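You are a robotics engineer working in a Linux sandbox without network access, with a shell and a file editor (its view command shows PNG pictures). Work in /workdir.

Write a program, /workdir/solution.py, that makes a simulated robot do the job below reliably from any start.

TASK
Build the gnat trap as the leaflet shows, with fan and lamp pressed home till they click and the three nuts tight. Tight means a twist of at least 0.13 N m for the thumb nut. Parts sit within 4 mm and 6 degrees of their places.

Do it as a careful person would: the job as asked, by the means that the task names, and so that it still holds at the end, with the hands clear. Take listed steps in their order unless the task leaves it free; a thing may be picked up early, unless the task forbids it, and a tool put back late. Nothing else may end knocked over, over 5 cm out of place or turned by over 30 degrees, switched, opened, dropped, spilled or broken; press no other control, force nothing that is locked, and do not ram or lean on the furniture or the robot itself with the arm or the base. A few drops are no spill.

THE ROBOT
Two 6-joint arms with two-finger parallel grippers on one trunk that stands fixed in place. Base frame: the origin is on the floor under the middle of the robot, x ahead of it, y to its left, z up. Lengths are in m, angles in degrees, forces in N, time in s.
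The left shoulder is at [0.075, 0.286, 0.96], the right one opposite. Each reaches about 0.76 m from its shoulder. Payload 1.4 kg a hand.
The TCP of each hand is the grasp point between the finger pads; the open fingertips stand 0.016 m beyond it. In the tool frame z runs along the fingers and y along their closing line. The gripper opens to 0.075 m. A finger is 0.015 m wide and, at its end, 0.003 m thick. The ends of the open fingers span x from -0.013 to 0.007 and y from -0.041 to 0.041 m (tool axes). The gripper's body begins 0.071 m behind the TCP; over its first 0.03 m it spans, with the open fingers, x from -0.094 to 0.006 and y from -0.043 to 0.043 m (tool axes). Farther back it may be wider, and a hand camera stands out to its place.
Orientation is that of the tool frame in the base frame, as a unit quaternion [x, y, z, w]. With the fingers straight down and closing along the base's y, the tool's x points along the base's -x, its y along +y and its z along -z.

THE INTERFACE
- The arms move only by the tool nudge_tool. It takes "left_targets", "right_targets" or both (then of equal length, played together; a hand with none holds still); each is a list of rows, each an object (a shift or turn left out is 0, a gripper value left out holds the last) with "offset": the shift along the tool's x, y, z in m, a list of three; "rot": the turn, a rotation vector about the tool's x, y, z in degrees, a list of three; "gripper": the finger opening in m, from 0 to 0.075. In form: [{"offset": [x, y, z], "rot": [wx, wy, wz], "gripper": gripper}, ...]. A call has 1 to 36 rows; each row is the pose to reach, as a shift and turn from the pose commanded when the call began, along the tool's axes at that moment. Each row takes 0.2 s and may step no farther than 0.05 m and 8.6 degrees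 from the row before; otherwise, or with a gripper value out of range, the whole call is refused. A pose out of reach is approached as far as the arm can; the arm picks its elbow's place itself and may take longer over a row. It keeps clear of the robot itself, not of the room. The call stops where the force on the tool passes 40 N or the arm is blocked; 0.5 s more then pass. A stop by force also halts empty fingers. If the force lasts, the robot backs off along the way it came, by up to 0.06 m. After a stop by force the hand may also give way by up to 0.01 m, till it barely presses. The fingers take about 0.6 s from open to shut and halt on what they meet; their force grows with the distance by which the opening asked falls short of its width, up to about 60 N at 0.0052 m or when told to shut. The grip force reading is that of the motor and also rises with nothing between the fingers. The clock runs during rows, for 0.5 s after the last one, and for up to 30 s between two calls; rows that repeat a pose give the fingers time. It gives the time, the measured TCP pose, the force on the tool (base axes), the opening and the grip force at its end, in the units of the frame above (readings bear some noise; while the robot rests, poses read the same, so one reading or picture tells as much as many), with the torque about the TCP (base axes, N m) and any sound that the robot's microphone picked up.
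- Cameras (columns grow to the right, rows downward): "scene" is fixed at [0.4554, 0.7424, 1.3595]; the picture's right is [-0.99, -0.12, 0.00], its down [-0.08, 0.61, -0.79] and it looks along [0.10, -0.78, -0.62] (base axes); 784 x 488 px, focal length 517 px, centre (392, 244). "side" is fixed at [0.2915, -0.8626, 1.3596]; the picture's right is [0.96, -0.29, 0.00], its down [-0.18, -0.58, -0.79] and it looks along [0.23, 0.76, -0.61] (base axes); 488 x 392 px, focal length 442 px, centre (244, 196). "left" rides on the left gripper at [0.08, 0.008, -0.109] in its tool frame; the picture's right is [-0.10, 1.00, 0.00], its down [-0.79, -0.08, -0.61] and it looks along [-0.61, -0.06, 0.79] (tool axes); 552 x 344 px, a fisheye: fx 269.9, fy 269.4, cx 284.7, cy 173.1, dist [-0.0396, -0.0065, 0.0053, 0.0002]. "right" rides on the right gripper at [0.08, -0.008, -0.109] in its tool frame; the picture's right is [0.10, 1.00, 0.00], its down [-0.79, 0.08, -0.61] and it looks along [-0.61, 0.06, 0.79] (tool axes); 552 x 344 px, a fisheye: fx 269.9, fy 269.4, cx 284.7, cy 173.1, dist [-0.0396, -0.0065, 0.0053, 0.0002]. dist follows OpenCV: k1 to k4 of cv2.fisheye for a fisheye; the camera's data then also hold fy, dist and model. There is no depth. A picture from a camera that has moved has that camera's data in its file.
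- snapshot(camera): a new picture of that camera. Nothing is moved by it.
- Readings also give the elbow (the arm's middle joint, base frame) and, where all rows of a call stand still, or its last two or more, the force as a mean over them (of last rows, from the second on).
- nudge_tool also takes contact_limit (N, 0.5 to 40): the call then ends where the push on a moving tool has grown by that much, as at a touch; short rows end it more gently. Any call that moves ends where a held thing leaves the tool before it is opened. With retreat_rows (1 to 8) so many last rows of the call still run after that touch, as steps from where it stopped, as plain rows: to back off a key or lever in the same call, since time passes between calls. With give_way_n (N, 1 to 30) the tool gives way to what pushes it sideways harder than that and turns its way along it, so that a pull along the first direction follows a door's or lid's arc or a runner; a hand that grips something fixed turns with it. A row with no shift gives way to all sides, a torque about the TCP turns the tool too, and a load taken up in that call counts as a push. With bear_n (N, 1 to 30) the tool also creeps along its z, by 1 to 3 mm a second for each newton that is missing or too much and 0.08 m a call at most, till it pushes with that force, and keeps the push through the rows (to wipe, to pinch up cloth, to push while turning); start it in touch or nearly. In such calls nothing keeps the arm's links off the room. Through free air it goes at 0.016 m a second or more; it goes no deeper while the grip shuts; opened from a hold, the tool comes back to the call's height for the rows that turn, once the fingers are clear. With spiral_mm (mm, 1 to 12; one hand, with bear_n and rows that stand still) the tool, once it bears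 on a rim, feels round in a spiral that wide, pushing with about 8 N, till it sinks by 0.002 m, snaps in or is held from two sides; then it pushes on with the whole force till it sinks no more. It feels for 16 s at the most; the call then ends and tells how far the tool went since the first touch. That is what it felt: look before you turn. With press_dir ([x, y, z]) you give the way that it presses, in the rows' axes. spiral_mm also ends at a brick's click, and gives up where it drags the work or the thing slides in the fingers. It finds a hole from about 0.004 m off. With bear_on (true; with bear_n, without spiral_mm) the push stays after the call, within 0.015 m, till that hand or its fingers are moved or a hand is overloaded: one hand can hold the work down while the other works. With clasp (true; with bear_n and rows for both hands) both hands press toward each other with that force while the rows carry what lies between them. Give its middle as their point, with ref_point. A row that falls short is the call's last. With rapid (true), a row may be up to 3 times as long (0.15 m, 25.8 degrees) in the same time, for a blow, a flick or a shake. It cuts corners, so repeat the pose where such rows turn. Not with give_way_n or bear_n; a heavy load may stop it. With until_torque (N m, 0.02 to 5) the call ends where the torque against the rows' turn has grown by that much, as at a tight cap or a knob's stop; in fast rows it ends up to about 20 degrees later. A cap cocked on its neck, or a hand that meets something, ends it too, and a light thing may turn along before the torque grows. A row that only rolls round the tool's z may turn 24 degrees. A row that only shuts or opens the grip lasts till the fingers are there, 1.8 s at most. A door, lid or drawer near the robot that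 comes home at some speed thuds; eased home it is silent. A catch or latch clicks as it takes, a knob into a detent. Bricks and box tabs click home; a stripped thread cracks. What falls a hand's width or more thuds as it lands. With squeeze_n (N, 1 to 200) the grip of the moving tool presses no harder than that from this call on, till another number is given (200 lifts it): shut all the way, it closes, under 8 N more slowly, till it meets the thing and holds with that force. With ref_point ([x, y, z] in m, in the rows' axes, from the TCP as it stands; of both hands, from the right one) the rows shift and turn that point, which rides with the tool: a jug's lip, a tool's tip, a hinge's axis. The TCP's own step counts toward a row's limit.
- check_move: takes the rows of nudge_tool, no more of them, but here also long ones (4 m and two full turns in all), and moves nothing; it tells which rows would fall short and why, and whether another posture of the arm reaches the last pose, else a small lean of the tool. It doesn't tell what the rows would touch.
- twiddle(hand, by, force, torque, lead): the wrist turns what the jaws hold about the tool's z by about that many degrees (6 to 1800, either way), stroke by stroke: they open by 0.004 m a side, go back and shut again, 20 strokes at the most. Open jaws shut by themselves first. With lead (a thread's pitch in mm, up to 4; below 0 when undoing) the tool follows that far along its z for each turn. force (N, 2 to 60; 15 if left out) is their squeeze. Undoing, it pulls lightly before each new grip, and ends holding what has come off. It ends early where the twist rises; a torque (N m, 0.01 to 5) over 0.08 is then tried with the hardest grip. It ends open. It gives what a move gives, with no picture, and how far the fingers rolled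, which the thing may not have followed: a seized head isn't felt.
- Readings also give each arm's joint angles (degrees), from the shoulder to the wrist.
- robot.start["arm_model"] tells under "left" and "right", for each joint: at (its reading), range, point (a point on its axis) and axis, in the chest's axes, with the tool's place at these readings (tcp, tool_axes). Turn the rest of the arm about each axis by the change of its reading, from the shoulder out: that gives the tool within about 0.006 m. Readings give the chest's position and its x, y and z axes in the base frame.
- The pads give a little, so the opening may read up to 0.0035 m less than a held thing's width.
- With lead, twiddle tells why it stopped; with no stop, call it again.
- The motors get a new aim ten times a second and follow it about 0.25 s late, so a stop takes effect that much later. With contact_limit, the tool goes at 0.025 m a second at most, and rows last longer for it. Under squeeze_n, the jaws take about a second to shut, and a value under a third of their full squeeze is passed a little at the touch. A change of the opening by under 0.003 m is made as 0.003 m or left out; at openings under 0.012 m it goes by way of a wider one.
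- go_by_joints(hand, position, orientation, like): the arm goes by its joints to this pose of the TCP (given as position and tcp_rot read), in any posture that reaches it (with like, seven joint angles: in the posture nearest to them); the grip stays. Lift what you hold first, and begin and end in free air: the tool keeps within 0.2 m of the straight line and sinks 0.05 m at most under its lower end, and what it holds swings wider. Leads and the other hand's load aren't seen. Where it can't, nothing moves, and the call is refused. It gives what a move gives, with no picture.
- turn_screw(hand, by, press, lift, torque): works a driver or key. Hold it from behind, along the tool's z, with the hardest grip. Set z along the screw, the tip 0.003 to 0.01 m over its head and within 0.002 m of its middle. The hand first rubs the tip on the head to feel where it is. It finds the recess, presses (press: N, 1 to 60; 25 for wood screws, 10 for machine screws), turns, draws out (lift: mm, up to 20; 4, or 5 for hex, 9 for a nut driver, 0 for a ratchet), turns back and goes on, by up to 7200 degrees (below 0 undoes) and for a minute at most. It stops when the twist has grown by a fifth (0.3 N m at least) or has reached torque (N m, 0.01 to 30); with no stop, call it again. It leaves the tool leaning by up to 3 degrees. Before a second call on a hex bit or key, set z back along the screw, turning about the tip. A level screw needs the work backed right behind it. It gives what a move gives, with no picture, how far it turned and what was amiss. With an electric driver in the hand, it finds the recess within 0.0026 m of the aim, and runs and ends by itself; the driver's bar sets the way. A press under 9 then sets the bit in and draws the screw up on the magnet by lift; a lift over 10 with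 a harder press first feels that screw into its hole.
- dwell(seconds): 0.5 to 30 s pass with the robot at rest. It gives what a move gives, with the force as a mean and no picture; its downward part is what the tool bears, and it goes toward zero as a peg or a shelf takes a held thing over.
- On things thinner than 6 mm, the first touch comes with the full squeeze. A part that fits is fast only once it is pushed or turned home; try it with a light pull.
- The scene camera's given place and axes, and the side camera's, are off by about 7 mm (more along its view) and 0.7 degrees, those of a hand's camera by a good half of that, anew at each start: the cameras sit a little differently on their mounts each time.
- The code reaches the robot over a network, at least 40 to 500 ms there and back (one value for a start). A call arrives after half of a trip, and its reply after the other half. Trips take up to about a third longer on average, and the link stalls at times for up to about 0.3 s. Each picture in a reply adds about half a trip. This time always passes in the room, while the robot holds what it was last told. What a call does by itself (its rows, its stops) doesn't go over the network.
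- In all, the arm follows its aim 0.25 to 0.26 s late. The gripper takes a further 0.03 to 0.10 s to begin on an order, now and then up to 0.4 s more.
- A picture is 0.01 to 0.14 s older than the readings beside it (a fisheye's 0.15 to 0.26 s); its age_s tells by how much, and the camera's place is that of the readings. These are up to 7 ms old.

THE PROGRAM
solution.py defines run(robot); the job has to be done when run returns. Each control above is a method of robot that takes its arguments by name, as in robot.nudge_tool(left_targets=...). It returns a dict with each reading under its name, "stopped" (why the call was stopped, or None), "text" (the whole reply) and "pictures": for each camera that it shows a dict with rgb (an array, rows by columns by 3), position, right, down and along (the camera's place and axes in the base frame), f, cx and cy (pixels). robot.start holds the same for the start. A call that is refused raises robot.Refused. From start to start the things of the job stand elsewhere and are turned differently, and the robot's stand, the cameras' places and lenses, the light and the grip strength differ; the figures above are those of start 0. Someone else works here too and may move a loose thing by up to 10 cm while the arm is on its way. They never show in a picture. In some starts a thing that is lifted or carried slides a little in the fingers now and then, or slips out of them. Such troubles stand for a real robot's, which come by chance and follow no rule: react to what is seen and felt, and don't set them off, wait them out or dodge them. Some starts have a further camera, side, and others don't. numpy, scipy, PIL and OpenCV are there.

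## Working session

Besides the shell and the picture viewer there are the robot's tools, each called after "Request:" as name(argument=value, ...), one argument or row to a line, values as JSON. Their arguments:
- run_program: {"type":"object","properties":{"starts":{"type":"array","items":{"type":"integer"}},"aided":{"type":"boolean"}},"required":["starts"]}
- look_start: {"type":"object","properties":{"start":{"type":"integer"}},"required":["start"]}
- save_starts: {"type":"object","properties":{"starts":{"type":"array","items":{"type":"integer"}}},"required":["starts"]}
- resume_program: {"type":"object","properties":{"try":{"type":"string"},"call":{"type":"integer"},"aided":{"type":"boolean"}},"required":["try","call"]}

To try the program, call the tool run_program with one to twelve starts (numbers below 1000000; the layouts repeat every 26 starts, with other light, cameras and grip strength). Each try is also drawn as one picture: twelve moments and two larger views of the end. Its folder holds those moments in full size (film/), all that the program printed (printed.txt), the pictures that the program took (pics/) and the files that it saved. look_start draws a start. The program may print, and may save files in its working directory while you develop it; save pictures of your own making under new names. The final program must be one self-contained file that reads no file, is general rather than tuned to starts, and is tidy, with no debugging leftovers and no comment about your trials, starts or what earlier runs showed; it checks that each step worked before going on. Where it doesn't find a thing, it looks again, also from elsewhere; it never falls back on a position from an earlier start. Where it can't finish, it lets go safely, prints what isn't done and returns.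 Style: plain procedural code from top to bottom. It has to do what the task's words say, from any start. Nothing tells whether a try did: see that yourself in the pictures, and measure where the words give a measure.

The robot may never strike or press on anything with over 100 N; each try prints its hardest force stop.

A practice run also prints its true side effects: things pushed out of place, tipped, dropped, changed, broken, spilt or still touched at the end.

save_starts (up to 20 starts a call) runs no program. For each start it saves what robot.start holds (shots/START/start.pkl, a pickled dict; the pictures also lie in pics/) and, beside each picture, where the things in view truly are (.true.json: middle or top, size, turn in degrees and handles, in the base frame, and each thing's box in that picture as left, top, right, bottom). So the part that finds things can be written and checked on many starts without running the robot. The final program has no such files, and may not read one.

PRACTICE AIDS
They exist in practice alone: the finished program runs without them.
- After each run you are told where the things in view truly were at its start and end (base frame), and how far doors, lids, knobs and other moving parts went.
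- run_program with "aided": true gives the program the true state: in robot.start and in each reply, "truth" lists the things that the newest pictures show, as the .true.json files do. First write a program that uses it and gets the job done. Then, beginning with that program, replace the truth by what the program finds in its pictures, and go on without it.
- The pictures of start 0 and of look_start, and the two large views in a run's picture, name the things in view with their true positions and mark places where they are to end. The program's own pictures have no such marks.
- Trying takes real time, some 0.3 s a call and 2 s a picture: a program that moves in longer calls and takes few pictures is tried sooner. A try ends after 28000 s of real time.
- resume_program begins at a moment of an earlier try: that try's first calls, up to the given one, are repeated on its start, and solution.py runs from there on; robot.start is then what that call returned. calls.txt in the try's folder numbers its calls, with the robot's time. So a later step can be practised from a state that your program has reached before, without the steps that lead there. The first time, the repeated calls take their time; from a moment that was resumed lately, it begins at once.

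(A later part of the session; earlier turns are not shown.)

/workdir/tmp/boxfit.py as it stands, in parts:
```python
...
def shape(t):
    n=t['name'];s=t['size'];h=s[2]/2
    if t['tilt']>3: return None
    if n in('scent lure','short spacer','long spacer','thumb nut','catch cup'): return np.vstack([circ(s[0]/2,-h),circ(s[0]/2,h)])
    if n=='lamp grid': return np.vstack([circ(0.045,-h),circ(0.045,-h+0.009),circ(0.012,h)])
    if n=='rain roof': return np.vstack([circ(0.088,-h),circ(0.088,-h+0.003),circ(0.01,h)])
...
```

Request:
run_program(
  starts=[0,1,2,3,4,5,6,7,8,9,10,11],
  aided=true,
)

```text
start 0: the program ran to its end; ended at 89 s after 40 calls; force stops 0; side effects: none; picture: runs/009_start0/film.png
truly, at the start (base frame, m): gnat trap base middle [0.59, -0.06, 0.807], turned -90.0 degrees; catch cup middle [0.46, 0.103, 0.74], turned 2.0 degrees; scent lure middle [0.392, 0.234, 0.732], turned -13.0 degrees; fan duct middle [0.708, 0.113, 0.737], turned 91.0 degrees; lamp grid middle [0.548, 0.333, 0.732], turned -15.0 degrees; rain roof middle [0.649, -0.264, 0.736], turned -104.0 degrees; short spacer middle [0.495, -0.413, 0.742], turned 0.0 degrees; long spacer middle [0.475, -0.193, 0.774], turned -85.0 degrees; short spacer middle [0.579, -0.531, 0.742], turned -17.0 degrees; long spacer middle [0.48, -0.243, 0.774], turned -85.0 degrees; short spacer middle [0.483, -0.49, 0.742], turned 88.0 degrees; long spacer middle [0.484, -0.293, 0.774], turned -85.0 degrees; fan rotor middle [0.546, 0.203, 0.73], turned 84.0 degrees; violet lamp middle [0.388, -0.017, 0.731], turned -166.0 degrees; thumb nut middle [0.426, -0.111, 0.726], turned -22.0 degrees; thumb nut middle [0.66, -0.452, 0.726], turned 13.0 degrees
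truly, at the end (base frame, m): gnat trap base middle [0.59, -0.06, 0.807], turned -90.0 degrees; catch cup middle [0.46, 0.103, 0.74], turned 2.0 degrees; scent lure middle [0.392, 0.234, 0.732], turned -13.0 degrees; fan duct middle [0.708, 0.113, 0.737], turned 91.0 degrees; lamp grid middle [0.548, 0.333, 0.732], turned -15.0 degrees; rain roof middle [0.649, -0.264, 0.736], turned -104.0 degrees; short spacer middle [0.495, -0.413, 0.742], turned 0.0 degrees; long spacer middle [0.475, -0.193, 0.774], turned -85.0 degrees; short spacer middle [0.579, -0.531, 0.742], turned -17.0 degrees; long spacer middle [0.48, -0.243, 0.774], turned -85.0 degrees; short spacer middle [0.483, -0.49, 0.742], turned 88.0 degrees; long spacer middle [0.484, -0.293, 0.774], turned -85.0 degrees; fan rotor middle [0.546, 0.203, 0.73], turned 84.0 degrees; violet lamp middle [0.388, -0.017, 0.731], turned -166.0 degrees; thumb nut middle [0.426, -0.111, 0.726], turned -22.0 degrees; thumb nut middle [0.66, -0.452, 0.726], turned 13.0 degrees
left [ 0.6 -0.2 -0.7 -0.   0.2 -0.4] 9.2 6.1
left [ 0.8 -0.6 -0.6 -0.3  0.2 -0.1] 13.0 9.1
left [ 0.8 -0.4 -0.5  0.2  0.1  0.1] 17.5 12.2
left [ 0.9  1.5 -0.4 -0.3  0.1 -0.3] 21.2 15.0
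left [ 0.6 -0.6  1.   0.1  0.1  0.1] 26.1 18.2
left [-0.6  0.9 -0.3 -0.2 -0.1 -0.1] 30.6 21.5
left [-0.3 -0.2  0.2  0.3 -0.1 -0.2] 34.8 24.7
left [1.  0.8 0.3 0.3 0.4 0.2] 39.1 27.9
left [ 0.1 -0.1  0.2 -0.1  0.2 -0.2] 43.0 31.0
right [ 1.   0.3 -0.2 -0.1  0.1  0.3] 50.1 36.3
right [ 0.8 -0.  -1.   0.   0.2  0.3] 54.0 39.7
right [-2.1  0.9 -0.7 -0.1 -0.1 -0.3] 58.5 43.1
right [-0.3 -0.5  0.6  0.2  0.1  0.2] 62.2 46.9
right [ 0.5 -0.2  0.7  0.1  0.1 -0.2] 67.0 50.7
right [-0.5 -0.  -0.2  0.2  0.   0.2] 71.6 54.1
right [-0.2  0.  -0.2 -0.2 -0.2  0.1] 75.8 58.0
right [-0.3  0.4  0.4 -0.3  0.3 -0.1] 80.1 61.2
right [ 0.1  0.3 -0.3  0.1  0.   0.3] 84.0 64.8

start 1: the program ran to its end; ended at 79 s after 40 calls; force stops 0; side effects: none; picture: runs/009_start1/film.png
truly, at the start (base frame, m): gnat trap base middle [0.553, 0.017, 0.807], turned -90.0 degrees; catch cup middle [0.408, 0.269, 0.74], turned -155.0 degrees; scent lure middle [0.505, 0.377, 0.732], turned 17.0 degrees; fan duct middle [0.621, 0.258, 0.737], turned -142.0 degrees; lamp grid middle [0.747, 0.445, 0.732], turned -26.0 degrees; rain roof middle [0.691, -0.205, 0.736], turned 93.0 degrees; short spacer middle [0.387, -0.065, 0.742], turned -175.0 degrees; long spacer middle [0.48, -0.132, 0.774], turned -85.0 degrees; short spacer middle [0.544, 0.14, 0.742], turned -22.0 degrees; long spacer middle [0.484, -0.182, 0.774], turned -85.0 degrees; short spacer middle [0.628, -0.365, 0.742], turned 94.0 degrees; long spacer middle [0.489, -0.232, 0.774], turned -85.0 degrees; fan rotor middle [0.411, 0.408, 0.73], turned -60.0 degrees; violet lamp middle [0.377, 0.002, 0.731], turned 83.0 degrees; thumb nut middle [0.575, -0.327, 0.726], turned 92.0 degrees; thumb nut middle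 [0.423, -0.353, 0.726], turned 118.0 degrees
truly, at the end (base frame, m): gnat trap base middle [0.553, 0.017, 0.807], turned -90.0 degrees; catch cup middle [0.408, 0.269, 0.74], turned -155.0 degrees; scent lure middle [0.505, 0.377, 0.732], turned 17.0 degrees; fan duct middle [0.621, 0.258, 0.737], turned -142.0 degrees; lamp grid middle [0.747, 0.445, 0.732], turned -26.0 degrees; rain roof middle [0.691, -0.205, 0.736], turned 93.0 degrees; short spacer middle [0.387, -0.065, 0.742], turned -175.0 degrees; long spacer middle [0.48, -0.132, 0.774], turned -85.0 degrees; short spacer middle [0.544, 0.14, 0.742], turned -22.0 degrees; long spacer middle [0.484, -0.182, 0.774], turned -85.0 degrees; short spacer middle [0.628, -0.365, 0.742], turned 94.0 degrees; long spacer middle [0.489, -0.232, 0.774], turned -85.0 degrees; fan rotor middle [0.411, 0.408, 0.73], turned -60.0 degrees; violet lamp middle [0.377, 0.002, 0.731], turned 83.0 degrees; thumb nut middle [0.575, -0.327, 0.726], turned 92.0 degrees; thumb nut middle [0.423, -0.353, 0.726], turned 118.0 degrees
left [ 1.6 -0.  -0.9  0.1  0.1 -0.2] 7.5 6.3
left [ 1.6  0.3 -0.5 -0.2  0.1 -0.3] 10.9 10.1
left [ 0.9  0.2 -0.7  0.2  0.1  0.1] 14.9 13.6
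left [ 1.5  0.4 -1.5 -0.1 -0.  -0.4] 18.1 16.9
left [1.8 0.4 0.6 0.2 0.2 0.2] 22.6 20.6
left [-0.4  1.3 -0.3 -0.2 -0.  -0.4] 26.6 23.8
left [-0.9 -0.1 -0.5  0.3 -0.1 -0.3] 30.4 27.0
left [ 0.3 -0.9  0.   0.3  0.3  0.4] 34.2 30.2
left [ 1.3 -0.2 -1.7 -0.3  0.1 -0.5] 37.7 33.0
right [ 1.1  1.   0.   0.1 -0.   0.1] 44.2 37.3
right [0.2 0.1 0.2 0.1 0.3 0.2] 47.6 40.0
right [ 0.1 -0.3  0.7  0.   0.2 -0.2] 51.7 42.6
right [-1.   1.   0.6 -0.   0.2  0.1] 54.9 45.0
right [ 0.6  0.3  0.3 -0.1  0.2 -0.2] 59.3 48.2
right [-0.6 -0.9 -0.1  0.1  0.1  0.3] 63.4 51.0
right [-0.3  0.7  0.3 -0.  -0.1 -0.1] 67.2 53.9
right [ 0.1  0.5  0.3 -0.2  0.1 -0. ] 71.0 56.6
right [ 1.4 -0.4 -1.1  0.   0.   0.2] 74.4 59.0

start 2: the program ran to its end; ended at 77 s after 40 calls; force stops 0; side effects: none; picture: runs/009_start2/film.png
truly, at the start (base frame, m): gnat trap base middle [0.572, -0.115, 0.807], turned 179.0 degrees; catch cup middle [0.353, 0.052, 0.74], turned 108.0 degrees; scent lure middle [0.401, 0.177, 0.732], turned 25.0 degrees; fan duct middle [0.535, 0.064, 0.737], turned 89.0 degrees; lamp grid middle [0.671, 0.251, 0.732], turned -30.0 degrees; rain roof middle [0.591, -0.341, 0.736], turned 109.0 degrees; short spacer middle [0.309, -0.233, 0.742], turned -143.0 degrees; long spacer middle [0.382, -0.302, 0.774], turned -90.0 degrees; short spacer middle [0.346, -0.239, 0.742], turned -90.0 degrees; long spacer middle [0.382, -0.352, 0.774], turned -90.0 degrees; short spacer middle [0.3, -0.499, 0.742], turned -139.0 degrees; long spacer middle [0.382, -0.402, 0.774], turned -90.0 degrees; fan rotor middle [0.508, 0.255, 0.73], turned 146.0 degrees; violet lamp middle [0.289, -0.144, 0.731], turned -98.0 degrees; thumb nut middle [0.447, -0.453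, 0.726], turned 172.0 degrees; thumb nut middle [0.387, -0.46, 0.726], turned -86.0 degrees
truly, at the end (base frame, m): gnat trap base middle [0.572, -0.115, 0.807], turned 179.0 degrees; catch cup middle [0.353, 0.052, 0.74], turned 108.0 degrees; scent lure middle [0.401, 0.177, 0.732], turned 25.0 degrees; fan duct middle [0.535, 0.064, 0.737], turned 89.0 degrees; lamp grid middle [0.671, 0.251, 0.732], turned -30.0 degrees; rain roof middle [0.591, -0.341, 0.736], turned 109.0 degrees; short spacer middle [0.309, -0.233, 0.742], turned -143.0 degrees; long spacer middle [0.382, -0.302, 0.774], turned -90.0 degrees; short spacer middle [0.346, -0.239, 0.742], turned -90.0 degrees; long spacer middle [0.382, -0.352, 0.774], turned -90.0 degrees; short spacer middle [0.3, -0.499, 0.742], turned -139.0 degrees; long spacer middle [0.382, -0.402, 0.774], turned -90.0 degrees; fan rotor middle [0.508, 0.255, 0.73], turned 146.0 degrees; violet lamp middle [0.289, -0.144, 0.731], turned -98.0 degrees; thumb nut middle [0.447, -0.453, 0.726], turned 172.0 degrees; thumb nut middle [0.387, -0.46, 0.726], turned -86.0 degrees
left [ 1.1  0.3 -0.3 -0.1 -0.  -0.2] 8.9 6.4
left [ 1.1  0.1 -0.5 -0.1  0.  -0.1] 12.2 9.0
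left [ 0.7  0.7 -0.4  0.2 -0.1  0.1] 16.1 11.6
left [ 1.3  0.7 -1.2 -0.2  0.1 -0.2] 19.1 14.1
left [0.2 0.3 0.4 0.2 0.  0.1] 23.3 16.9
left [ 0.5  1.9 -0.5 -0.1  0.1 -0.3] 27.2 19.8
left [ 0.1  0.1  0.8  0.2 -0.2 -0.3] 30.8 22.7
left [ 0.4 -0.7  0.4  0.1  0.2  0.4] 34.5 25.8
left [ 0.9 -0.6  0.1 -0.2  0.2 -0.2] 37.9 28.5
right [ 0.3 -0.6 -0.2  0.1 -0.   0.2] 44.1 32.2
right [-0.1 -0.3 -0.3  0.1  0.1  0.2] 47.4 34.7
right [ 0.5  0.8  0.5 -0.2  0.1 -0.1] 51.3 37.4
right [0.7 0.4 0.5 0.1 0.1 0.5] 54.3 39.5
right [ 0.9  1.4  0.8 -0.2  0.1 -0.5] 58.5 42.1
right [-0.6  0.  -0.6  0.2  0.   0.3] 62.4 44.5
right [-0.3  0.6 -0.  -0.2 -0.2  0.1] 66.0 46.8
right [-0.4  0.3 -0.1 -0.3  0.1 -0.3] 69.6 49.1
right [-0.3  0.3 -0.5  0.2  0.1  0.2] 72.9 51.2

start 3: the program ran to its end; ended at 77 s after 40 calls; force stops 0; side effects: none; picture: runs/009_start3/film.png
truly, at the start (base frame, m): gnat trap base middle [0.58, -0.214, 0.807], turned -95.0 degrees; catch cup middle [0.411, 0.151, 0.74], turned 50.0 degrees; scent lure middle [0.466, -0.054, 0.732], turned 179.0 degrees; fan duct middle [0.584, 0.08, 0.737], turned -106.0 degrees; lamp grid middle [0.679, 0.254, 0.732], turned -89.0 degrees; rain roof middle [0.569, -0.578, 0.736], turned 146.0 degrees; short spacer middle [0.557, -0.417, 0.742], turned 100.0 degrees; long spacer middle [0.429, -0.244, 0.774], turned -84.0 degrees; short spacer middle [0.524, -0.06, 0.742], turned 129.0 degrees; long spacer middle [0.434, -0.293, 0.774], turned -84.0 degrees; short spacer middle [0.384, -0.179, 0.742], turned -41.0 degrees; long spacer middle [0.439, -0.343, 0.774], turned -84.0 degrees; fan rotor middle [0.364, 0.284, 0.73], turned -56.0 degrees; violet lamp middle [0.311, 0.054, 0.731], turned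 -174.0 degrees; thumb nut middle [0.356, -0.462, 0.726], turned 49.0 degrees; thumb nut middle [0.291, -0.43, 0.726], turned -76.0 degrees
truly, at the end (base frame, m): gnat trap base middle [0.58, -0.214, 0.807], turned -95.0 degrees; catch cup middle [0.411, 0.151, 0.74], turned 50.0 degrees; scent lure middle [0.466, -0.054, 0.732], turned 179.0 degrees; fan duct middle [0.584, 0.08, 0.737], turned -106.0 degrees; lamp grid middle [0.679, 0.254, 0.732], turned -89.0 degrees; rain roof middle [0.569, -0.578, 0.736], turned 146.0 degrees; short spacer middle [0.557, -0.417, 0.742], turned 100.0 degrees; long spacer middle [0.429, -0.244, 0.774], turned -84.0 degrees; short spacer middle [0.524, -0.06, 0.742], turned 129.0 degrees; long spacer middle [0.434, -0.293, 0.774], turned -84.0 degrees; short spacer middle [0.384, -0.179, 0.742], turned -41.0 degrees; long spacer middle [0.439, -0.343, 0.774], turned -84.0 degrees; fan rotor middle [0.364, 0.284, 0.73], turned -56.0 degrees; violet lamp middle [0.311, 0.054, 0.731], turned -174.0 degrees; thumb nut middle [0.356, -0.462, 0.726], turned 49.0 degrees; thumb nut middle [0.291, -0.43, 0.726], turned -76.0 degrees
left [-0.9 -1.  -0.3  0.2  0.1 -0.1] 9.1 6.2
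left [ 0.2 -0.4 -0.8 -0.3  0.2 -0.2] 12.3 8.9
left [-0.6  2.4 -0.   0.2  0.  -0.1] 16.4 11.6
left [ 2.3  0.4  0.3  0.   0.1 -0.4] 19.4 14.4
left [ 0.5 -0.6  0.7 -0.   0.2  0.3] 23.6 17.1
left [ 0.7  1.1 -1.1 -0.3  0.  -0.4] 27.4 20.0
left [-0.4  0.1  1.1  0.  -0.4 -0.2] 31.1 22.7
left [-1.1 -0.1  0.8  0.3 -0.   0.1] 34.7 25.4
left [ 0.1  1.6  0.  -0.2  0.4 -0.3] 37.9 28.1
right [ 2.1 -1.  -0.2  0.   0.1 -0. ] 44.2 32.6
right [-1.2 -1.1 -1.6  0.3  0.1  0.2] 47.4 35.9
right [ 0.1  0.9 -1.8  0.  -0.1 -0.1] 51.3 39.1
right [-0.9 -0.6 -0.4 -0.1 -0.1  0.1] 54.3 41.9
right [ 0.6  1.   0.3 -0.1  0.1 -0.3] 58.5 45.4
right [ 1.7 -2.8  1.1 -0.1  0.1  0.2] 62.4 48.9
right [-0.6 -1.5  0.  -0.2 -0.1  0.2] 66.0 52.2
right [ 0.   0.4 -0.2  0.   0.1 -0.2] 69.6 55.2
right [-0.8 -0.6 -1.6  0.2  0.2  0.3] 72.9 57.7

start 4: the program ran to its end; ended at 82 s after 40 calls; force stops 0; side effects: none; picture: runs/009_start4/film.png
truly, at the start (base frame, m): gnat trap base middle [0.54, -0.01, 0.807], turned -90.0 degrees; catch cup middle [0.36, 0.161, 0.74], turned -80.0 degrees; scent lure middle [0.423, -0.091, 0.732], turned 71.0 degrees; fan duct middle [0.667, 0.179, 0.737], turned 36.0 degrees; lamp grid middle [0.558, 0.412, 0.732], turned 160.0 degrees; rain roof middle [0.648, -0.283, 0.736], turned -177.0 degrees; short spacer middle [0.566, -0.152, 0.742], turned -52.0 degrees; long spacer middle [0.474, -0.155, 0.774], turned -84.0 degrees; short spacer middle [0.393, -0.35, 0.742], turned -144.0 degrees; long spacer middle [0.48, -0.205, 0.774], turned -84.0 degrees; short spacer middle [0.448, -0.439, 0.742], turned 122.0 degrees; long spacer middle [0.485, -0.254, 0.774], turned -84.0 degrees; fan rotor middle [0.386, 0.326, 0.73], turned -44.0 degrees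; violet lamp middle [0.331, 0.013, 0.731], turned -160.0 degrees; thumb nut middle [0.578, -0.469, 0.726], turned 163.0 degrees; thumb nut middle [0.474, -0.358, 0.726], turned -27.0 degrees
truly, at the end (base frame, m): gnat trap base middle [0.54, -0.01, 0.807], turned -90.0 degrees; catch cup middle [0.36, 0.161, 0.74], turned -80.0 degrees; scent lure middle [0.423, -0.091, 0.732], turned 71.0 degrees; fan duct middle [0.667, 0.179, 0.737], turned 36.0 degrees; lamp grid middle [0.558, 0.412, 0.732], turned 160.0 degrees; rain roof middle [0.648, -0.283, 0.736], turned -177.0 degrees; short spacer middle [0.566, -0.152, 0.742], turned -52.0 degrees; long spacer middle [0.474, -0.155, 0.774], turned -84.0 degrees; short spacer middle [0.393, -0.35, 0.742], turned -144.0 degrees; long spacer middle [0.48, -0.205, 0.774], turned -84.0 degrees; short spacer middle [0.448, -0.439, 0.742], turned 122.0 degrees; long spacer middle [0.485, -0.254, 0.774], turned -84.0 degrees; fan rotor middle [0.386, 0.326, 0.73], turned -44.0 degrees; violet lamp middle [0.331, 0.013, 0.731], turned -160.0 degrees; thumb nut middle [0.578, -0.469, 0.726], turned 163.0 degrees; thumb nut middle [0.474, -0.358, 0.726], turned -27.0 degrees
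left [ 0.8  1.1 -1.7  0.2  0.  -0.3] 9.2 7.1
left [ 1.1  0.3 -0.9 -0.3 -0.  -0.3] 12.6 11.4
left [0.5 1.4 0.1 0.3 0.2 0.1] 16.8 14.3
left [ 0.4  1.6 -0.4 -0.   0.1 -0.1] 20.1 17.2
left [ 0.3 -0.7  1.1  0.2  0.3  0.4] 24.7 20.9
left [ 0.9  1.8 -0.2  0.  -0.  -0.3] 28.9 24.5
left [-0.2  0.1  0.7  0.2 -0.3 -0.4] 32.7 27.7
left [ 0.6 -0.3 -0.4  0.2 -0.   0.3] 36.6 31.1
left [ 0.  -0.4 -0.1 -0.2  0.4 -0.5] 40.0 33.7
right [ 1.6  0.7  0.5  0.1 -0.1  0.3] 46.7 38.6
right [ 0.5 -0.5 -1.7  0.4 -0.   0. ] 50.2 41.2
right [-0.1  1.3 -0.2  0.1 -0.  -0.3] 54.4 44.0
right [ 1.1  0.9  1.2  0.2  0.1 -0. ] 57.7 46.3
right [ 0.4  0.1  0.3  0.1 -0.1 -0.4] 62.2 49.4
right [-0.1 -0.2  0.5  0.2  0.2  0.2] 66.3 52.0
right [-0.7 -0.   0.7 -0.1 -0.  -0.1] 70.2 54.6
right [ 0.6  0.5 -0.   0.   0.1 -0.3] 74.1 57.3
right [ 0.5 -0.  -0.2  0.3  0.4  0.1] 77.6 59.7

start 5: the program ran to its end; ended at 74 s after 40 calls; force stops 0; side effects: none; picture: runs/009_start5/film.png
truly, at the start (base frame, m): gnat trap base middle [0.567, 0.05, 0.807], turned -88.0 degrees; catch cup middle [0.497, 0.216, 0.74], turned -26.0 degrees; scent lure middle [0.571, 0.335, 0.732], turned 37.0 degrees; fan duct middle [0.642, 0.233, 0.737], turned 91.0 degrees; lamp grid middle [0.572, 0.429, 0.732], turned 79.0 degrees; rain roof middle [0.613, -0.143, 0.736], turned 179.0 degrees; short spacer middle [0.597, -0.366, 0.742], turned 110.0 degrees; long spacer middle [0.478, -0.122, 0.774], turned -93.0 degrees; short spacer middle [0.448, -0.321, 0.742], turned 122.0 degrees; long spacer middle [0.475, -0.172, 0.774], turned -93.0 degrees; short spacer middle [0.354, -0.072, 0.742], turned -156.0 degrees; long spacer middle [0.473, -0.222, 0.774], turned -93.0 degrees; fan rotor middle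 [0.431, 0.409, 0.73], turned -89.0 degrees; violet lamp middle [0.348, 0.156, 0.731], turned -166.0 degrees; thumb nut middle [0.433, -0.036, 0.726], turned -156.0 degrees; thumb nut middle [0.353, -0.265, 0.726], turned 49.0 degrees
truly, at the end (base frame, m): gnat trap base middle [0.567, 0.05, 0.807], turned -88.0 degrees; catch cup middle [0.497, 0.216, 0.74], turned -26.0 degrees; scent lure middle [0.571, 0.335, 0.732], turned 37.0 degrees; fan duct middle [0.642, 0.233, 0.737], turned 91.0 degrees; lamp grid middle [0.572, 0.429, 0.732], turned 79.0 degrees; rain roof middle [0.613, -0.143, 0.736], turned 179.0 degrees; short spacer middle [0.597, -0.366, 0.742], turned 110.0 degrees; long spacer middle [0.478, -0.122, 0.774], turned -93.0 degrees; short spacer middle [0.448, -0.321, 0.742], turned 122.0 degrees; long spacer middle [0.475, -0.172, 0.774], turned -93.0 degrees; short spacer middle [0.354, -0.072, 0.742], turned -156.0 degrees; long spacer middle [0.473, -0.222, 0.774], turned -93.0 degrees; fan rotor middle [0.431, 0.409, 0.73], turned -89.0 degrees; violet lamp middle [0.348, 0.156, 0.731], turned -166.0 degrees; thumb nut middle [0.433, -0.036, 0.726], turned -156.0 degrees; thumb nut middle [0.353, -0.265, 0.726], turned 49.0 degrees
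left [ 2.1 -0.6 -1.4 -0.   0.1 -0.4] 7.6 6.0
left [ 1.2 -0.7  0.2 -0.3  0.2 -0.1] 10.8 8.9
left [ 0.2  0.9 -1.  -0.   0.   0.2] 14.5 12.0
left [ 2.   0.2  0.4 -0.1  0.1 -0.3] 17.5 14.8
left [ 1.  -0.  -0.2  0.1 -0.1  0.1] 21.6 18.1
left [ 0.4  0.8  0.7 -0.4  0.2 -0.3] 25.4 21.8
left [-1.1 -0.1 -0.1  0.  -0.1 -0.2] 28.9 25.0
left [ 0.1 -0.5 -0.4  0.2 -0.   0.1] 32.5 28.3
left [ 0.6  0.1 -1.  -0.1  0.  -0.2] 35.7 31.4
right [ 1.2 -1.1 -1.8 -0.1 -0.2  0.2] 42.0 36.3
right [-0.9 -0.  -1.2  0.3  0.1  0.3] 45.1 40.1
right [ 0.1 -0.2 -0.1 -0.2  0.1 -0. ] 48.9 42.8
right [-1.4  0.4 -1.3  0.3  0.   0.1] 51.8 45.2
right [ 0.7  1.5 -0.4 -0.2  0.  -0.1] 56.0 48.3
right [-0.4 -0.6 -0.7  0.2  0.1  0.1] 59.7 51.0
right [-0.3  0.1 -0.5 -0.   0.   0.3] 63.3 53.5
right [ 1.1 -0.1  0.6 -0.   0.   0.2] 66.8 56.2
right [0.1 0.2 0.3 0.1 0.3 0.1] 70.0 58.6

start 6: the program ran to its end; ended at 74 s after 40 calls; force stops 0; side effects: none; picture: runs/009_start6/film.png
truly, at the start (base frame, m): gnat trap base middle [0.522, -0.168, 0.807], turned -169.0 degrees; catch cup middle [0.35, 0.009, 0.74], turned 1.0 degrees; scent lure middle [0.347, -0.07, 0.732], turned -178.0 degrees; fan duct middle [0.525, 0.066, 0.737], turned -168.0 degrees; lamp grid middle [0.63, 0.227, 0.732], turned 102.0 degrees; rain roof middle [0.547, -0.408, 0.736], turned -85.0 degrees; short spacer middle [0.349, -0.604, 0.742], turned -72.0 degrees; long spacer middle [0.405, -0.333, 0.774], turned -93.0 degrees; short spacer middle [0.326, -0.246, 0.742], turned 130.0 degrees; long spacer middle [0.402, -0.383, 0.774], turned -93.0 degrees; short spacer middle [0.329, -0.2, 0.742], turned 158.0 degrees; long spacer middle [0.399, -0.433, 0.774], turned -93.0 degrees; fan rotor middle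 [0.356, 0.142, 0.73], turned -111.0 degrees; violet lamp middle [0.271, 0.145, 0.731], turned -128.0 degrees; thumb nut middle [0.528, -0.598, 0.726], turned -77.0 degrees; thumb nut middle [0.537, -0.548, 0.726], turned 177.0 degrees
truly, at the end (base frame, m): gnat trap base middle [0.522, -0.168, 0.807], turned -169.0 degrees; catch cup middle [0.35, 0.009, 0.74], turned 1.0 degrees; scent lure middle [0.347, -0.07, 0.732], turned -178.0 degrees; fan duct middle [0.525, 0.066, 0.737], turned -168.0 degrees; lamp grid middle [0.63, 0.227, 0.732], turned 102.0 degrees; rain roof middle [0.547, -0.408, 0.736], turned -85.0 degrees; short spacer middle [0.349, -0.604, 0.742], turned -72.0 degrees; long spacer middle [0.405, -0.333, 0.774], turned -93.0 degrees; short spacer middle [0.326, -0.246, 0.742], turned 130.0 degrees; long spacer middle [0.402, -0.383, 0.774], turned -93.0 degrees; short spacer middle [0.329, -0.2, 0.742], turned 158.0 degrees; long spacer middle [0.399, -0.433, 0.774], turned -93.0 degrees; fan rotor middle [0.356, 0.142, 0.73], turned -111.0 degrees; violet lamp middle [0.271, 0.145, 0.731], turned -128.0 degrees; thumb nut middle [0.528, -0.598, 0.726], turned -77.0 degrees; thumb nut middle [0.537, -0.548, 0.726], turned 177.0 degrees
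left [ 1.3  0.2  0.5  0.2  0.2 -0.1] 8.6 5.5
left [ 1.5 -0.9 -0.5  0.1  0.  -0.4] 11.6 8.0
left [ 1.4  0.8 -0.1  0.4  0.2  0.4] 15.3 10.9
left [ 1.4 -0.3 -0.2  0.   0.1 -0.4] 18.1 13.0
left [ 0.3 -0.8  0.8  0.   0.1  0.2] 22.2 15.9
left [ 0.4  1.   0.5  0.   0.1 -0.4] 25.9 18.5
left [-0.1 -0.1  0.3  0.1 -0.5 -0.4] 29.4 21.3
left [-0.1 -1.2  0.1  0.   0.2 -0. ] 32.9 23.5
left [ 0.7 -0.5  0.1 -0.   0.3 -0.5] 35.9 25.9
right [ 0.6  0.6  0.1 -0.  -0.1  0.3] 42.0 29.6
right [ 1.5  0.  -0.8  0.   0.2  0.3] 45.0 31.8
right [ 0.4 -0.2  0.3 -0.2  0.1 -0.1] 48.7 34.6
right [ 0.2  0.3 -0.8  0.2  0.1  0.2] 51.6 36.6
right [-0.3  0.6  0.8 -0.1  0.2 -0.2] 55.7 39.1
right [ 1.1 -0.9  0.   0.   0.3  0.4] 59.4 41.5
right [-0.   0.4 -0.7 -0.1 -0.3  0.3] 62.8 44.1
right [ 0.2  0.2  0.3 -0.1  0.1 -0.1] 66.7 46.5
right [ 0.6  0.2 -0.2  0.1  0.3  0.5] 69.7 48.8

start 7: the program ran to its end; ended at 75 s after 40 calls; force stops 0; side effects: none; picture: runs/009_start7/film.png
truly, at the start (base frame, m): gnat trap base middle [0.492, -0.059, 0.807], turned -90.0 degrees; catch cup middle [0.378, 0.103, 0.74], turned -78.0 degrees; scent lure middle [0.342, -0.108, 0.732], turned -46.0 degrees; fan duct middle [0.544, 0.183, 0.737], turned 81.0 degrees; lamp grid middle [0.466, 0.364, 0.732], turned -67.0 degrees; rain roof middle [0.644, -0.338, 0.736], turned 152.0 degrees; short spacer middle [0.501, -0.226, 0.742], turned -168.0 degrees; long spacer middle [0.428, -0.218, 0.774], turned -113.0 degrees; short spacer middle [0.412, -0.379, 0.742], turned 101.0 degrees; long spacer middle [0.409, -0.264, 0.774], turned -113.0 degrees; short spacer middle [0.498, -0.484, 0.742], turned 47.0 degrees; long spacer middle [0.39, -0.311, 0.774], turned -113.0 degrees; fan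 rotor middle [0.346, 0.209, 0.73], turned -19.0 degrees; violet lamp middle [0.298, -0.038, 0.731], turned 143.0 degrees; thumb nut middle [0.46, -0.386, 0.726], turned 137.0 degrees; thumb nut middle [0.618, -0.063, 0.726], turned -121.0 degrees
truly, at the end (base frame, m): gnat trap base middle [0.492, -0.059, 0.807], turned -90.0 degrees; catch cup middle [0.378, 0.103, 0.74], turned -78.0 degrees; scent lure middle [0.342, -0.108, 0.732], turned -46.0 degrees; fan duct middle [0.544, 0.183, 0.737], turned 81.0 degrees; lamp grid middle [0.466, 0.364, 0.732], turned -67.0 degrees; rain roof middle [0.644, -0.338, 0.736], turned 152.0 degrees; short spacer middle [0.501, -0.226, 0.742], turned -168.0 degrees; long spacer middle [0.428, -0.218, 0.774], turned -113.0 degrees; short spacer middle [0.412, -0.379, 0.742], turned 101.0 degrees; long spacer middle [0.409, -0.264, 0.774], turned -113.0 degrees; short spacer middle [0.498, -0.484, 0.742], turned 47.0 degrees; long spacer middle [0.39, -0.311, 0.774], turned -113.0 degrees; fan rotor middle [0.346, 0.209, 0.73], turned -19.0 degrees; violet lamp middle [0.298, -0.038, 0.731], turned 143.0 degrees; thumb nut middle [0.46, -0.386, 0.726], turned 137.0 degrees; thumb nut middle [0.618, -0.063, 0.726], turned -121.0 degrees
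left [ 2.7  0.3 -1.1  0.1  0.1 -0.3] 9.0 6.5
left [ 1.5  0.7 -0.3 -0.1  0.  -0.3] 12.1 9.0
left [0.9 1.5 0.7 0.1 0.  0.1] 15.9 11.8
left [ 2.3  0.1 -0.4 -0.1  0.1 -0.4] 18.8 14.2
left [ 0.1 -0.3  1.4  0.   0.1  0.2] 22.9 17.4
left [-0.9 -0.2 -0.1 -0.3  0.  -0.3] 26.7 20.2
left [ 0.3 -0.2 -0.2 -0.  -0.1 -0.4] 30.2 23.0
left [-0.1  0.4  0.7  0.2  0.1  0.3] 33.7 25.9
left [ 0.9 -0.   0.4 -0.1  0.  -0.1] 36.9 28.2
right [ 1.1  0.2  0.8  0.1 -0.   0.3] 43.0 32.8
right [ 0.1 -0.8 -1.   0.1  0.   0.1] 46.1 36.0
right [ 0.4 -0.  -0.7 -0.2 -0.1 -0.1] 49.9 39.5
right [ 0.5  0.4 -0.4  0.  -0.   0. ] 52.8 42.2
right [ 0.4  0.6  0.1 -0.2  0.  -0.1] 56.9 46.6
right [ 0.1 -0.7 -0.2  0.3  0.   0.3] 60.7 50.0
right [-0.7  0.5 -0.4 -0.2 -0.3  0. ] 64.2 53.7
right [-0.4  0.3  0.5 -0.1  0.4 -0.5] 67.7 56.6
right [ 0.3 -0.5 -0.1 -0.1  0.2  0.1] 70.9 59.9

start 8: the program ran to its end; ended at 76 s after 40 calls; force stops 0; side effects: none; picture: runs/009_start8/film.png
truly, at the start (base frame, m): gnat trap base middle [0.5, -0.157, 0.807], turned -88.0 degrees; catch cup middle [0.452, 0.019, 0.74], turned -74.0 degrees; scent lure middle [0.467, 0.144, 0.732], turned -120.0 degrees; fan duct middle [0.65, 0.038, 0.737], turned -72.0 degrees; lamp grid middle [0.531, 0.277, 0.732], turned 107.0 degrees; rain roof middle [0.545, -0.364, 0.736], turned 176.0 degrees; short spacer middle [0.318, -0.226, 0.742], turned 79.0 degrees; long spacer middle [0.399, -0.313, 0.774], turned -90.0 degrees; short spacer middle [0.356, -0.212, 0.742], turned 77.0 degrees; long spacer middle [0.399, -0.363, 0.774], turned -90.0 degrees; short spacer middle [0.414, -0.546, 0.742], turned -117.0 degrees; long spacer middle [0.399, -0.413, 0.774], turned -90.0 degrees; fan rotor middle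 [0.396, 0.227, 0.73], turned 115.0 degrees; violet lamp middle [0.305, 0.075, 0.731], turned -136.0 degrees; thumb nut middle [0.539, -0.615, 0.726], turned -170.0 degrees; thumb nut middle [0.466, -0.542, 0.726], turned -76.0 degrees
truly, at the end (base frame, m): gnat trap base middle [0.5, -0.157, 0.807], turned -88.0 degrees; catch cup middle [0.452, 0.019, 0.74], turned -74.0 degrees; scent lure middle [0.467, 0.144, 0.732], turned -120.0 degrees; fan duct middle [0.65, 0.038, 0.737], turned -72.0 degrees; lamp grid middle [0.531, 0.277, 0.732], turned 107.0 degrees; rain roof middle [0.545, -0.364, 0.736], turned 176.0 degrees; short spacer middle [0.318, -0.226, 0.742], turned 79.0 degrees; long spacer middle [0.399, -0.313, 0.774], turned -90.0 degrees; short spacer middle [0.356, -0.212, 0.742], turned 77.0 degrees; long spacer middle [0.399, -0.363, 0.774], turned -90.0 degrees; short spacer middle [0.414, -0.546, 0.742], turned -117.0 degrees; long spacer middle [0.399, -0.413, 0.774], turned -90.0 degrees; fan rotor middle [0.396, 0.227, 0.73], turned 115.0 degrees; violet lamp middle [0.305, 0.075, 0.731], turned -136.0 degrees; thumb nut middle [0.539, -0.615, 0.726], turned -170.0 degrees; thumb nut middle [0.466, -0.542, 0.726], turned -76.0 degrees
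left [ 1.  -0.2 -0.7 -0.1  0.2 -0.1] 6.6 6.4
left [ 0.8  0.  -0.6 -0.   0.2 -0.3] 9.8 9.7
left [ 0.8  0.2 -0.3  0.2  0.1 -0.1] 13.7 13.1
left [ 0.2 -0.2 -0.4 -0.2  0.1 -0.1] 16.8 15.9
left [ 0.  -0.2  0.5  0.   0.1  0.2] 21.1 19.4
left [ 0.8  1.6  0.4 -0.3  0.  -0.4] 25.0 22.5
left [ 0.1 -0.5 -0.2 -0.  -0.2 -0.2] 28.7 25.6
left [-0.1 -0.9  0.6  0.2 -0.2  0.2] 32.4 28.7
left [ 0.3  0.1  0.2 -0.2  0.1  0.1] 35.7 32.1
right [ 0.6 -0.3  0.1  0.1 -0.1  0.2] 42.0 36.5
right [-0.1 -0.1 -0.3  0.4 -0.   0. ] 45.3 39.4
right [ 0.2  0.6 -0.4 -0.3 -0.  -0.1] 49.2 42.4
right [-1.  -0.3 -0.5  0.2 -0.1  0.1] 52.3 44.7
right [-0.   0.8  0.3 -0.1 -0.1 -0.3] 56.6 48.1
right [ 0.4 -1.1  1.   0.2  0.   0.3] 60.5 50.9
right [-1.3 -0.1 -0.1 -0.  -0.1  0.2] 64.2 53.8
right [-0.   0.7  0.8 -0.3  0.1 -0.3] 67.9 56.3
right [ 0.1  0.2  0.1  0.3  0.1 -0.1] 71.2 58.8

start 9: the program ran to its end; ended at 79 s after 40 calls; force stops 0; side effects: none; picture: runs/009_start9/film.png
truly, at the start (base frame, m): gnat trap base middle [0.531, -0.089, 0.807], turned -97.0 degrees; catch cup middle [0.393, 0.406, 0.74], turned 21.0 degrees; scent lure middle [0.364, 0.158, 0.732], turned -176.0 degrees; fan duct middle [0.538, 0.135, 0.737], turned -60.0 degrees; lamp grid middle [0.569, 0.346, 0.732], turned 26.0 degrees; rain roof middle [0.591, -0.309, 0.736], turned 80.0 degrees; short spacer middle [0.368, -0.306, 0.752], turned -72.0 degrees; long spacer middle [0.426, -0.254, 0.774], turned -98.0 degrees; short spacer middle [0.385, -0.423, 0.742], turned -1.0 degrees; long spacer middle [0.419, -0.304, 0.774], turned -98.0 degrees; short spacer middle [0.373, -0.226, 0.752], turned -99.0 degrees; long spacer middle [0.412, -0.353, 0.774], turned -98.0 degrees; fan rotor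 middle [0.451, 0.3, 0.73], turned -93.0 degrees; violet lamp middle [0.391, -0.158, 0.731], turned 160.0 degrees; thumb nut middle [0.322, -0.159, 0.726], turned 49.0 degrees; thumb nut middle [0.312, -0.428, 0.726], turned 18.0 degrees
truly, at the end (base frame, m): gnat trap base middle [0.531, -0.089, 0.807], turned -97.0 degrees; catch cup middle [0.393, 0.406, 0.74], turned 21.0 degrees; scent lure middle [0.364, 0.158, 0.732], turned -176.0 degrees; fan duct middle [0.538, 0.135, 0.737], turned -60.0 degrees; lamp grid middle [0.569, 0.346, 0.732], turned 26.0 degrees; rain roof middle [0.591, -0.309, 0.736], turned 80.0 degrees; short spacer middle [0.368, -0.306, 0.752], turned -72.0 degrees; long spacer middle [0.426, -0.254, 0.774], turned -98.0 degrees; short spacer middle [0.385, -0.423, 0.742], turned -1.0 degrees; long spacer middle [0.419, -0.304, 0.774], turned -98.0 degrees; short spacer middle [0.373, -0.226, 0.752], turned -99.0 degrees; long spacer middle [0.412, -0.353, 0.774], turned -98.0 degrees; fan rotor middle [0.451, 0.3, 0.73], turned -93.0 degrees; violet lamp middle [0.391, -0.158, 0.731], turned 160.0 degrees; thumb nut middle [0.322, -0.159, 0.726], turned 49.0 degrees; thumb nut middle [0.312, -0.428, 0.726], turned 18.0 degrees
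left [ 1.5 -1.  -1.5  0.   0.  -0.3] 8.8 5.9
left [ 1.2 -0.7 -1.5 -0.2  0.1 -0.3] 12.2 8.6
left [ 0.9  1.2 -0.1 -0.1 -0.   0.3] 16.1 11.3
left [ 1.2  0.3 -0.7 -0.3  0.1 -0.2] 19.2 13.8
left [ 0.1 -0.1 -1.   0.1  0.1  0.4] 23.6 16.7
left [ 0.5  1.5  0.1 -0.3 -0.1 -0.1] 27.5 19.5
left [-0.8  0.2  0.2  0.1 -0.3 -0.6] 31.2 22.2
left [-0.4 -0.6  0.  -0.2  0.4  0.1] 35.0 25.2
left [ 0.8 -0.4 -1.1 -0.4  0.5 -0.3] 38.3 27.7
right [ 1.4 -0.9  0.1 -0.1  0.1  0.1] 44.8 32.8
right [ 0.2 -0.   0.3  0.1 -0.1  0.1] 48.1 36.1
right [-0.2  0.5  0.1 -0.   0.  -0.3] 52.0 39.3
right [-0.6  0.1 -1.1  0.1  0.1  0.1] 55.2 42.6
right [ 1.2  1.   0.9 -0.2  0.  -0.2] 59.5 46.6
right [-1.2 -0.7 -0.1  0.3  0.1  0.3] 63.5 50.2
right [-0.   0.9  0.7 -0.1  0.1  0.3] 67.2 53.7
right [-0.1  0.   0.8 -0.1  0.2 -0.1] 71.0 57.4
right [ 0.2  0.6  0.7 -0.   0.1  0.2] 74.3 60.4

start 10: the program ran to its end; ended at 92 s after 40 calls; force stops 0; side effects: none; picture: runs/009_start10/film.png
truly, at the start (base frame, m): gnat trap base middle [0.588, 0.008, 0.807], turned 178.0 degrees; catch cup middle [0.36, 0.039, 0.74], turned 121.0 degrees; scent lure middle [0.552, 0.142, 0.732], turned 67.0 degrees; fan duct middle [0.5, 0.343, 0.737], turned -172.0 degrees; lamp grid middle [0.33, 0.239, 0.732], turned 95.0 degrees; rain roof middle [0.528, -0.332, 0.736], turned -106.0 degrees; short spacer middle [0.491, -0.177, 0.742], turned -93.0 degrees; long spacer middle [0.372, -0.224, 0.774], turned -95.0 degrees; short spacer middle [0.521, -0.11, 0.742], turned 163.0 degrees; long spacer middle [0.368, -0.273, 0.774], turned -95.0 degrees; short spacer middle [0.448, -0.511, 0.742], turned -2.0 degrees; long spacer middle [0.364, -0.323, 0.774], turned -95.0 degrees; fan rotor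 middle [0.445, 0.21, 0.73], turned 171.0 degrees; violet lamp middle [0.3, -0.105, 0.731], turned 141.0 degrees; thumb nut middle [0.613, -0.497, 0.726], turned 65.0 degrees; thumb nut middle [0.524, -0.525, 0.726], turned 9.0 degrees
truly, at the end (base frame, m): gnat trap base middle [0.588, 0.008, 0.807], turned 178.0 degrees; catch cup middle [0.36, 0.039, 0.74], turned 121.0 degrees; scent lure middle [0.552, 0.142, 0.732], turned 67.0 degrees; fan duct middle [0.5, 0.343, 0.737], turned -172.0 degrees; lamp grid middle [0.33, 0.239, 0.732], turned 95.0 degrees; rain roof middle [0.528, -0.332, 0.736], turned -106.0 degrees; short spacer middle [0.491, -0.177, 0.742], turned -93.0 degrees; long spacer middle [0.372, -0.224, 0.774], turned -95.0 degrees; short spacer middle [0.521, -0.11, 0.742], turned 163.0 degrees; long spacer middle [0.368, -0.273, 0.774], turned -95.0 degrees; short spacer middle [0.448, -0.511, 0.742], turned -2.0 degrees; long spacer middle [0.364, -0.323, 0.774], turned -95.0 degrees; fan rotor middle [0.445, 0.21, 0.73], turned 171.0 degrees; violet lamp middle [0.3, -0.105, 0.731], turned 141.0 degrees; thumb nut middle [0.613, -0.497, 0.726], turned 65.0 degrees; thumb nut middle [0.524, -0.525, 0.726], turned 9.0 degrees
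left [ 0.1 -2.2  0.4 -0.   0.1 -0.3] 9.2 6.0
left [ 0.4  1.4  0.2 -0.1  0.  -0.2] 13.4 8.9
left [0.4 1.2 0.1 0.2 0.2 0. ] 18.1 11.7
left [ 1.4  0.5  0.1 -0.3  0.2 -0.4] 21.9 14.5
left [-1.  -0.6 -0.1  0.1  0.2  0.2] 26.9 17.8
left [ 0.5  1.8  1.4 -0.1  0.1 -0.6] 31.5 21.1
left [-1.5  0.8 -0.3  0.3 -0.3 -0.2] 35.8 24.1
left [ 0.8 -0.1  0.1 -0.   0.2  0.1] 40.1 26.8
left [ 2.3  0.1  0.  -0.3  0.1 -0.1] 44.1 29.7
right [ 0.7  0.2 -0.9 -0.   0.  -0. ] 51.5 34.2
right [-1.1 -0.8 -0.6  0.2 -0.  -0.1] 55.5 36.7
right [ 0.1 -0.9  0.3 -0.2  0.2 -0. ] 60.2 39.3
right [-1.5 -0.5 -0.1  0.1  0.1  0.3] 64.1 41.6
right [-0.4  0.2 -0.8  0.   0.2 -0.3] 69.1 44.5
right [ 0.3 -0.7 -0.8  0.2  0.1  0.3] 73.7 47.1
right [-1.   1.1  0.6 -0.1 -0.5 -0.1] 78.1 49.8
right [ 0.4  0.6  1.3  0.1  0.1 -0.1] 82.5 52.4
right [-0.2 -0.7 -0.5 -0.1  0.2  0.3] 86.6 55.0

start 11: the program ran to its end; ended at 71 s after 40 calls; force stops 0; side effects: none; picture: runs/009_start11/film.png
truly, at the start (base frame, m): gnat trap base middle [0.579, -0.06, 0.807], turned -83.0 degrees; catch cup middle [0.475, 0.157, 0.74], turned 90.0 degrees; scent lure middle [0.394, 0.131, 0.732], turned 4.0 degrees; fan duct middle [0.654, 0.141, 0.737], turned 148.0 degrees; lamp grid middle [0.788, 0.389, 0.732], turned 96.0 degrees; rain roof middle [0.698, -0.285, 0.736], turned 154.0 degrees; short spacer middle [0.415, -0.418, 0.742], turned 19.0 degrees; long spacer middle [0.466, -0.223, 0.774], turned -90.0 degrees; short spacer middle [0.538, -0.319, 0.742], turned 153.0 degrees; long spacer middle [0.466, -0.273, 0.774], turned -90.0 degrees; short spacer middle [0.482, -0.505, 0.742], turned 58.0 degrees; long spacer middle [0.466, -0.323, 0.774], turned -90.0 degrees; fan rotor middle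 [0.471, 0.298, 0.73], turned -101.0 degrees; violet lamp middle [0.441, 0.047, 0.731], turned -137.0 degrees; thumb nut middle [0.435, -0.13, 0.726], turned -69.0 degrees; thumb nut middle [0.734, -0.075, 0.726], turned 85.0 degrees
truly, at the end (base frame, m): gnat trap base middle [0.579, -0.06, 0.807], turned -83.0 degrees; catch cup middle [0.475, 0.157, 0.74], turned 90.0 degrees; scent lure middle [0.394, 0.131, 0.732], turned 4.0 degrees; fan duct middle [0.654, 0.141, 0.737], turned 148.0 degrees; lamp grid middle [0.788, 0.389, 0.732], turned 96.0 degrees; rain roof middle [0.698, -0.285, 0.736], turned 154.0 degrees; short spacer middle [0.415, -0.418, 0.742], turned 19.0 degrees; long spacer middle [0.466, -0.223, 0.774], turned -90.0 degrees; short spacer middle [0.538, -0.319, 0.742], turned 153.0 degrees; long spacer middle [0.466, -0.273, 0.774], turned -90.0 degrees; short spacer middle [0.482, -0.505, 0.742], turned 58.0 degrees; long spacer middle [0.466, -0.323, 0.774], turned -90.0 degrees; fan rotor middle [0.471, 0.298, 0.73], turned -101.0 degrees; violet lamp middle [0.441, 0.047, 0.731], turned -137.0 degrees; thumb nut middle [0.435, -0.13, 0.726], turned -69.0 degrees; thumb nut middle [0.734, -0.075, 0.726], turned 85.0 degrees
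left [-0.1 -0.   0.6  0.1  0.1 -0.2] 6.2 4.0
left [ 0.3  0.   0.  -0.2  0.1 -0.4] 9.3 6.5
left [ 0.9  0.4 -1.  -0.1  0.1  0.2] 12.9 9.4
left [ 0.6 -0.2  0.3 -0.  -0.  -0.1] 15.8 11.6
left [ 0.1 -0.7  0.4  0.3  0.2  0.5] 19.8 14.5
left [-0.2  1.4  0.1 -0.2  0.  -0.2] 23.5 17.3
left [ 0.   0.5  0.3  0.1 -0.3 -0.4] 26.9 20.5
left [ 0.3 -0.1  0.5  0.1  0.2  0.2] 30.4 22.9
left [ 0.2  0.3 -0.5  0.1  0.2 -0.1] 33.5 25.4
right [1.  1.3 0.2 0.  0.2 0.3] 39.5 29.6
right [ 1.  -0.8 -1.7  0.1 -0.1  0.2] 42.6 31.9
right [-0.5  0.  -0.4 -0.1  0.  -0.1] 46.2 34.3
right [0.2 1.1 0.  0.2 0.1 0.2] 49.1 36.3
right [ 0.1  0.8  0.2 -0.   0.1 -0.3] 53.1 38.9
right [ 1.  -1.   0.1  0.3  0.1  0.5] 56.8 41.4
right [-0.8  0.3 -1.2  0.2 -0.3  0.6] 60.3 43.8
right [ 1.   0.9  0.9 -0.2 -0.1 -0.4] 63.7 45.8
right [-0.1 -0.  -0.3  0.4  0.2  0.2] 66.8 47.9
```

```bash
cd /workdir; ls runs
```

```text
003_start7
004_start0
005_start12
006_start12
007_start12
008_start12
009_start0
009_start1
009_start10
009_start11
009_start2
009_start3
009_start4
009_start5
009_start6
009_start7
009_start8
009_start9
```

```bash
cd /workdir; cat > tmp/dev.py <<'E'
import pickle,cv2,numpy as np,sys,glob,time
np.set_printoptions(precision=2,suppress=True,linewidth=200)
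def mont(ims,cols,out='tmp/a.png'):
    H=max(i.shape[0] for i in ims);W=max(i.shape[1] for i in ims)
    ims=[cv2.copyMakeBorder(i,0,H-i.shape[0],0,W-i.shape[1],cv2.BORDER_CONSTANT) for i in ims]
    while len(ims)%cols: ims.append(ims[0]*0)
    cv2.imwrite(out,np.vstack([np.hstack(ims[i:i+cols]) for i in range(0,len(ims),cols)]))
def survey_log(s):
    return pickle.load(open(sorted(glob.glob(f'runs/009_start{s}/log.pkl')+glob.glob(f'runs/010_start{s}/log.pkl'))[0],'rb'))
E
python3 - <<'E'
import sys;sys.path.insert(0,'tmp')
from dev import *
L,T=survey_log(3)
mont([e['pic']['rgb'][:,:,::-1] for e in L[3:15]],3)
for s in range(12):
    L,T=survey_log(s)
    print(s,[(round(e['pic']['f'],1),round(e['pic']['fy'],1),round(e['pic']['cx'],1),round(e['pic']['cy'],1),e['pic']['dist'],e['pic']['rgb'].shape) for e in (L[0],L[-1])], len({(t['name'],tuple(t['centre'])) for e in L for t in e['truth']}))
print({t['name'] for e in L for t in e['truth']})
E
```

```text
0 [(269.9, 269.4, 284.7, 173.1, array([-0.04, -0.01,  0.01,  0.  ]), (344, 552, 3)), (269.9, 269.4, 284.7, 173.1, array([-0.04, -0.01,  0.01,  0.  ]), (344, 552, 3))] 16
1 [(269.9, 269.4, 284.7, 173.1, array([-0.04, -0.01,  0.01,  0.  ]), (344, 552, 3)), (269.9, 269.4, 284.7, 173.1, array([-0.04, -0.01,  0.01,  0.  ]), (344, 552, 3))] 16
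2 [(269.9, 269.4, 284.7, 173.1, array([-0.04, -0.01,  0.01,  0.  ]), (344, 552, 3)), (269.9, 269.4, 284.7, 173.1, array([-0.04, -0.01,  0.01,  0.  ]), (344, 552, 3))] 16
3 [(269.9, 269.4, 284.7, 173.1, array([-0.04, -0.01,  0.01,  0.  ]), (344, 552, 3)), (269.9, 269.4, 284.7, 173.1, array([-0.04, -0.01,  0.01,  0.  ]), (344, 552, 3))] 16
4 [(269.9, 269.4, 284.7, 173.1, array([-0.04, -0.01,  0.01,  0.  ]), (344, 552, 3)), (269.9, 269.4, 284.7, 173.1, array([-0.04, -0.01,  0.01,  0.  ]), (344, 552, 3))] 16
5 [(269.9, 269.4, 284.7, 173.1, array([-0.04, -0.01,  0.01,  0.  ]), (344, 552, 3)), (269.9, 269.4, 284.7, 173.1, array([-0.04, -0.01,  0.01,  0.  ]), (344, 552, 3))] 16
6 [(269.9, 269.4, 284.7, 173.1, array([-0.04, -0.01,  0.01,  0.  ]), (344, 552, 3)), (269.9, 269.4, 284.7, 173.1, array([-0.04, -0.01,  0.01,  0.  ]), (344, 552, 3))] 16
7 [(269.9, 269.4, 284.7, 173.1, array([-0.04, -0.01,  0.01,  0.  ]), (344, 552, 3)), (269.9, 269.4, 284.7, 173.1, array([-0.04, -0.01,  0.01,  0.  ]), (344, 552, 3))] 16
8 [(269.9, 269.4, 284.7, 173.1, array([-0.04, -0.01,  0.01,  0.  ]), (344, 552, 3)), (269.9, 269.4, 284.7, 173.1, array([-0.04, -0.01,  0.01,  0.  ]), (344, 552, 3))] 16
9 [(269.9, 269.4, 284.7, 173.1, array([-0.04, -0.01,  0.01,  0.  ]), (344, 552, 3)), (269.9, 269.4, 284.7, 173.1, array([-0.04, -0.01,  0.01,  0.  ]), (344, 552, 3))] 16
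10 [(269.9, 269.4, 284.7, 173.1, array([-0.04, -0.01,  0.01,  0.  ]), (344, 552, 3)), (269.9, 269.4, 284.7, 173.1, array([-0.04, -0.01,  0.01,  0.  ]), (344, 552, 3))] 16
11 [(269.9, 269.4, 284.7, 173.1, array([-0.04, -0.01,  0.01,  0.  ]), (344, 552, 3)), (269.9, 269.4, 284.7, 173.1, array([-0.04, -0.01,  0.01,  0.  ]), (344, 552, 3))] 16
{'violet lamp', 'catch cup', 'gnat trap base', 'short spacer', 'fan rotor', 'thumb nut', 'scent lure', 'rain roof', 'fan duct', 'lamp grid', 'long spacer'}
```

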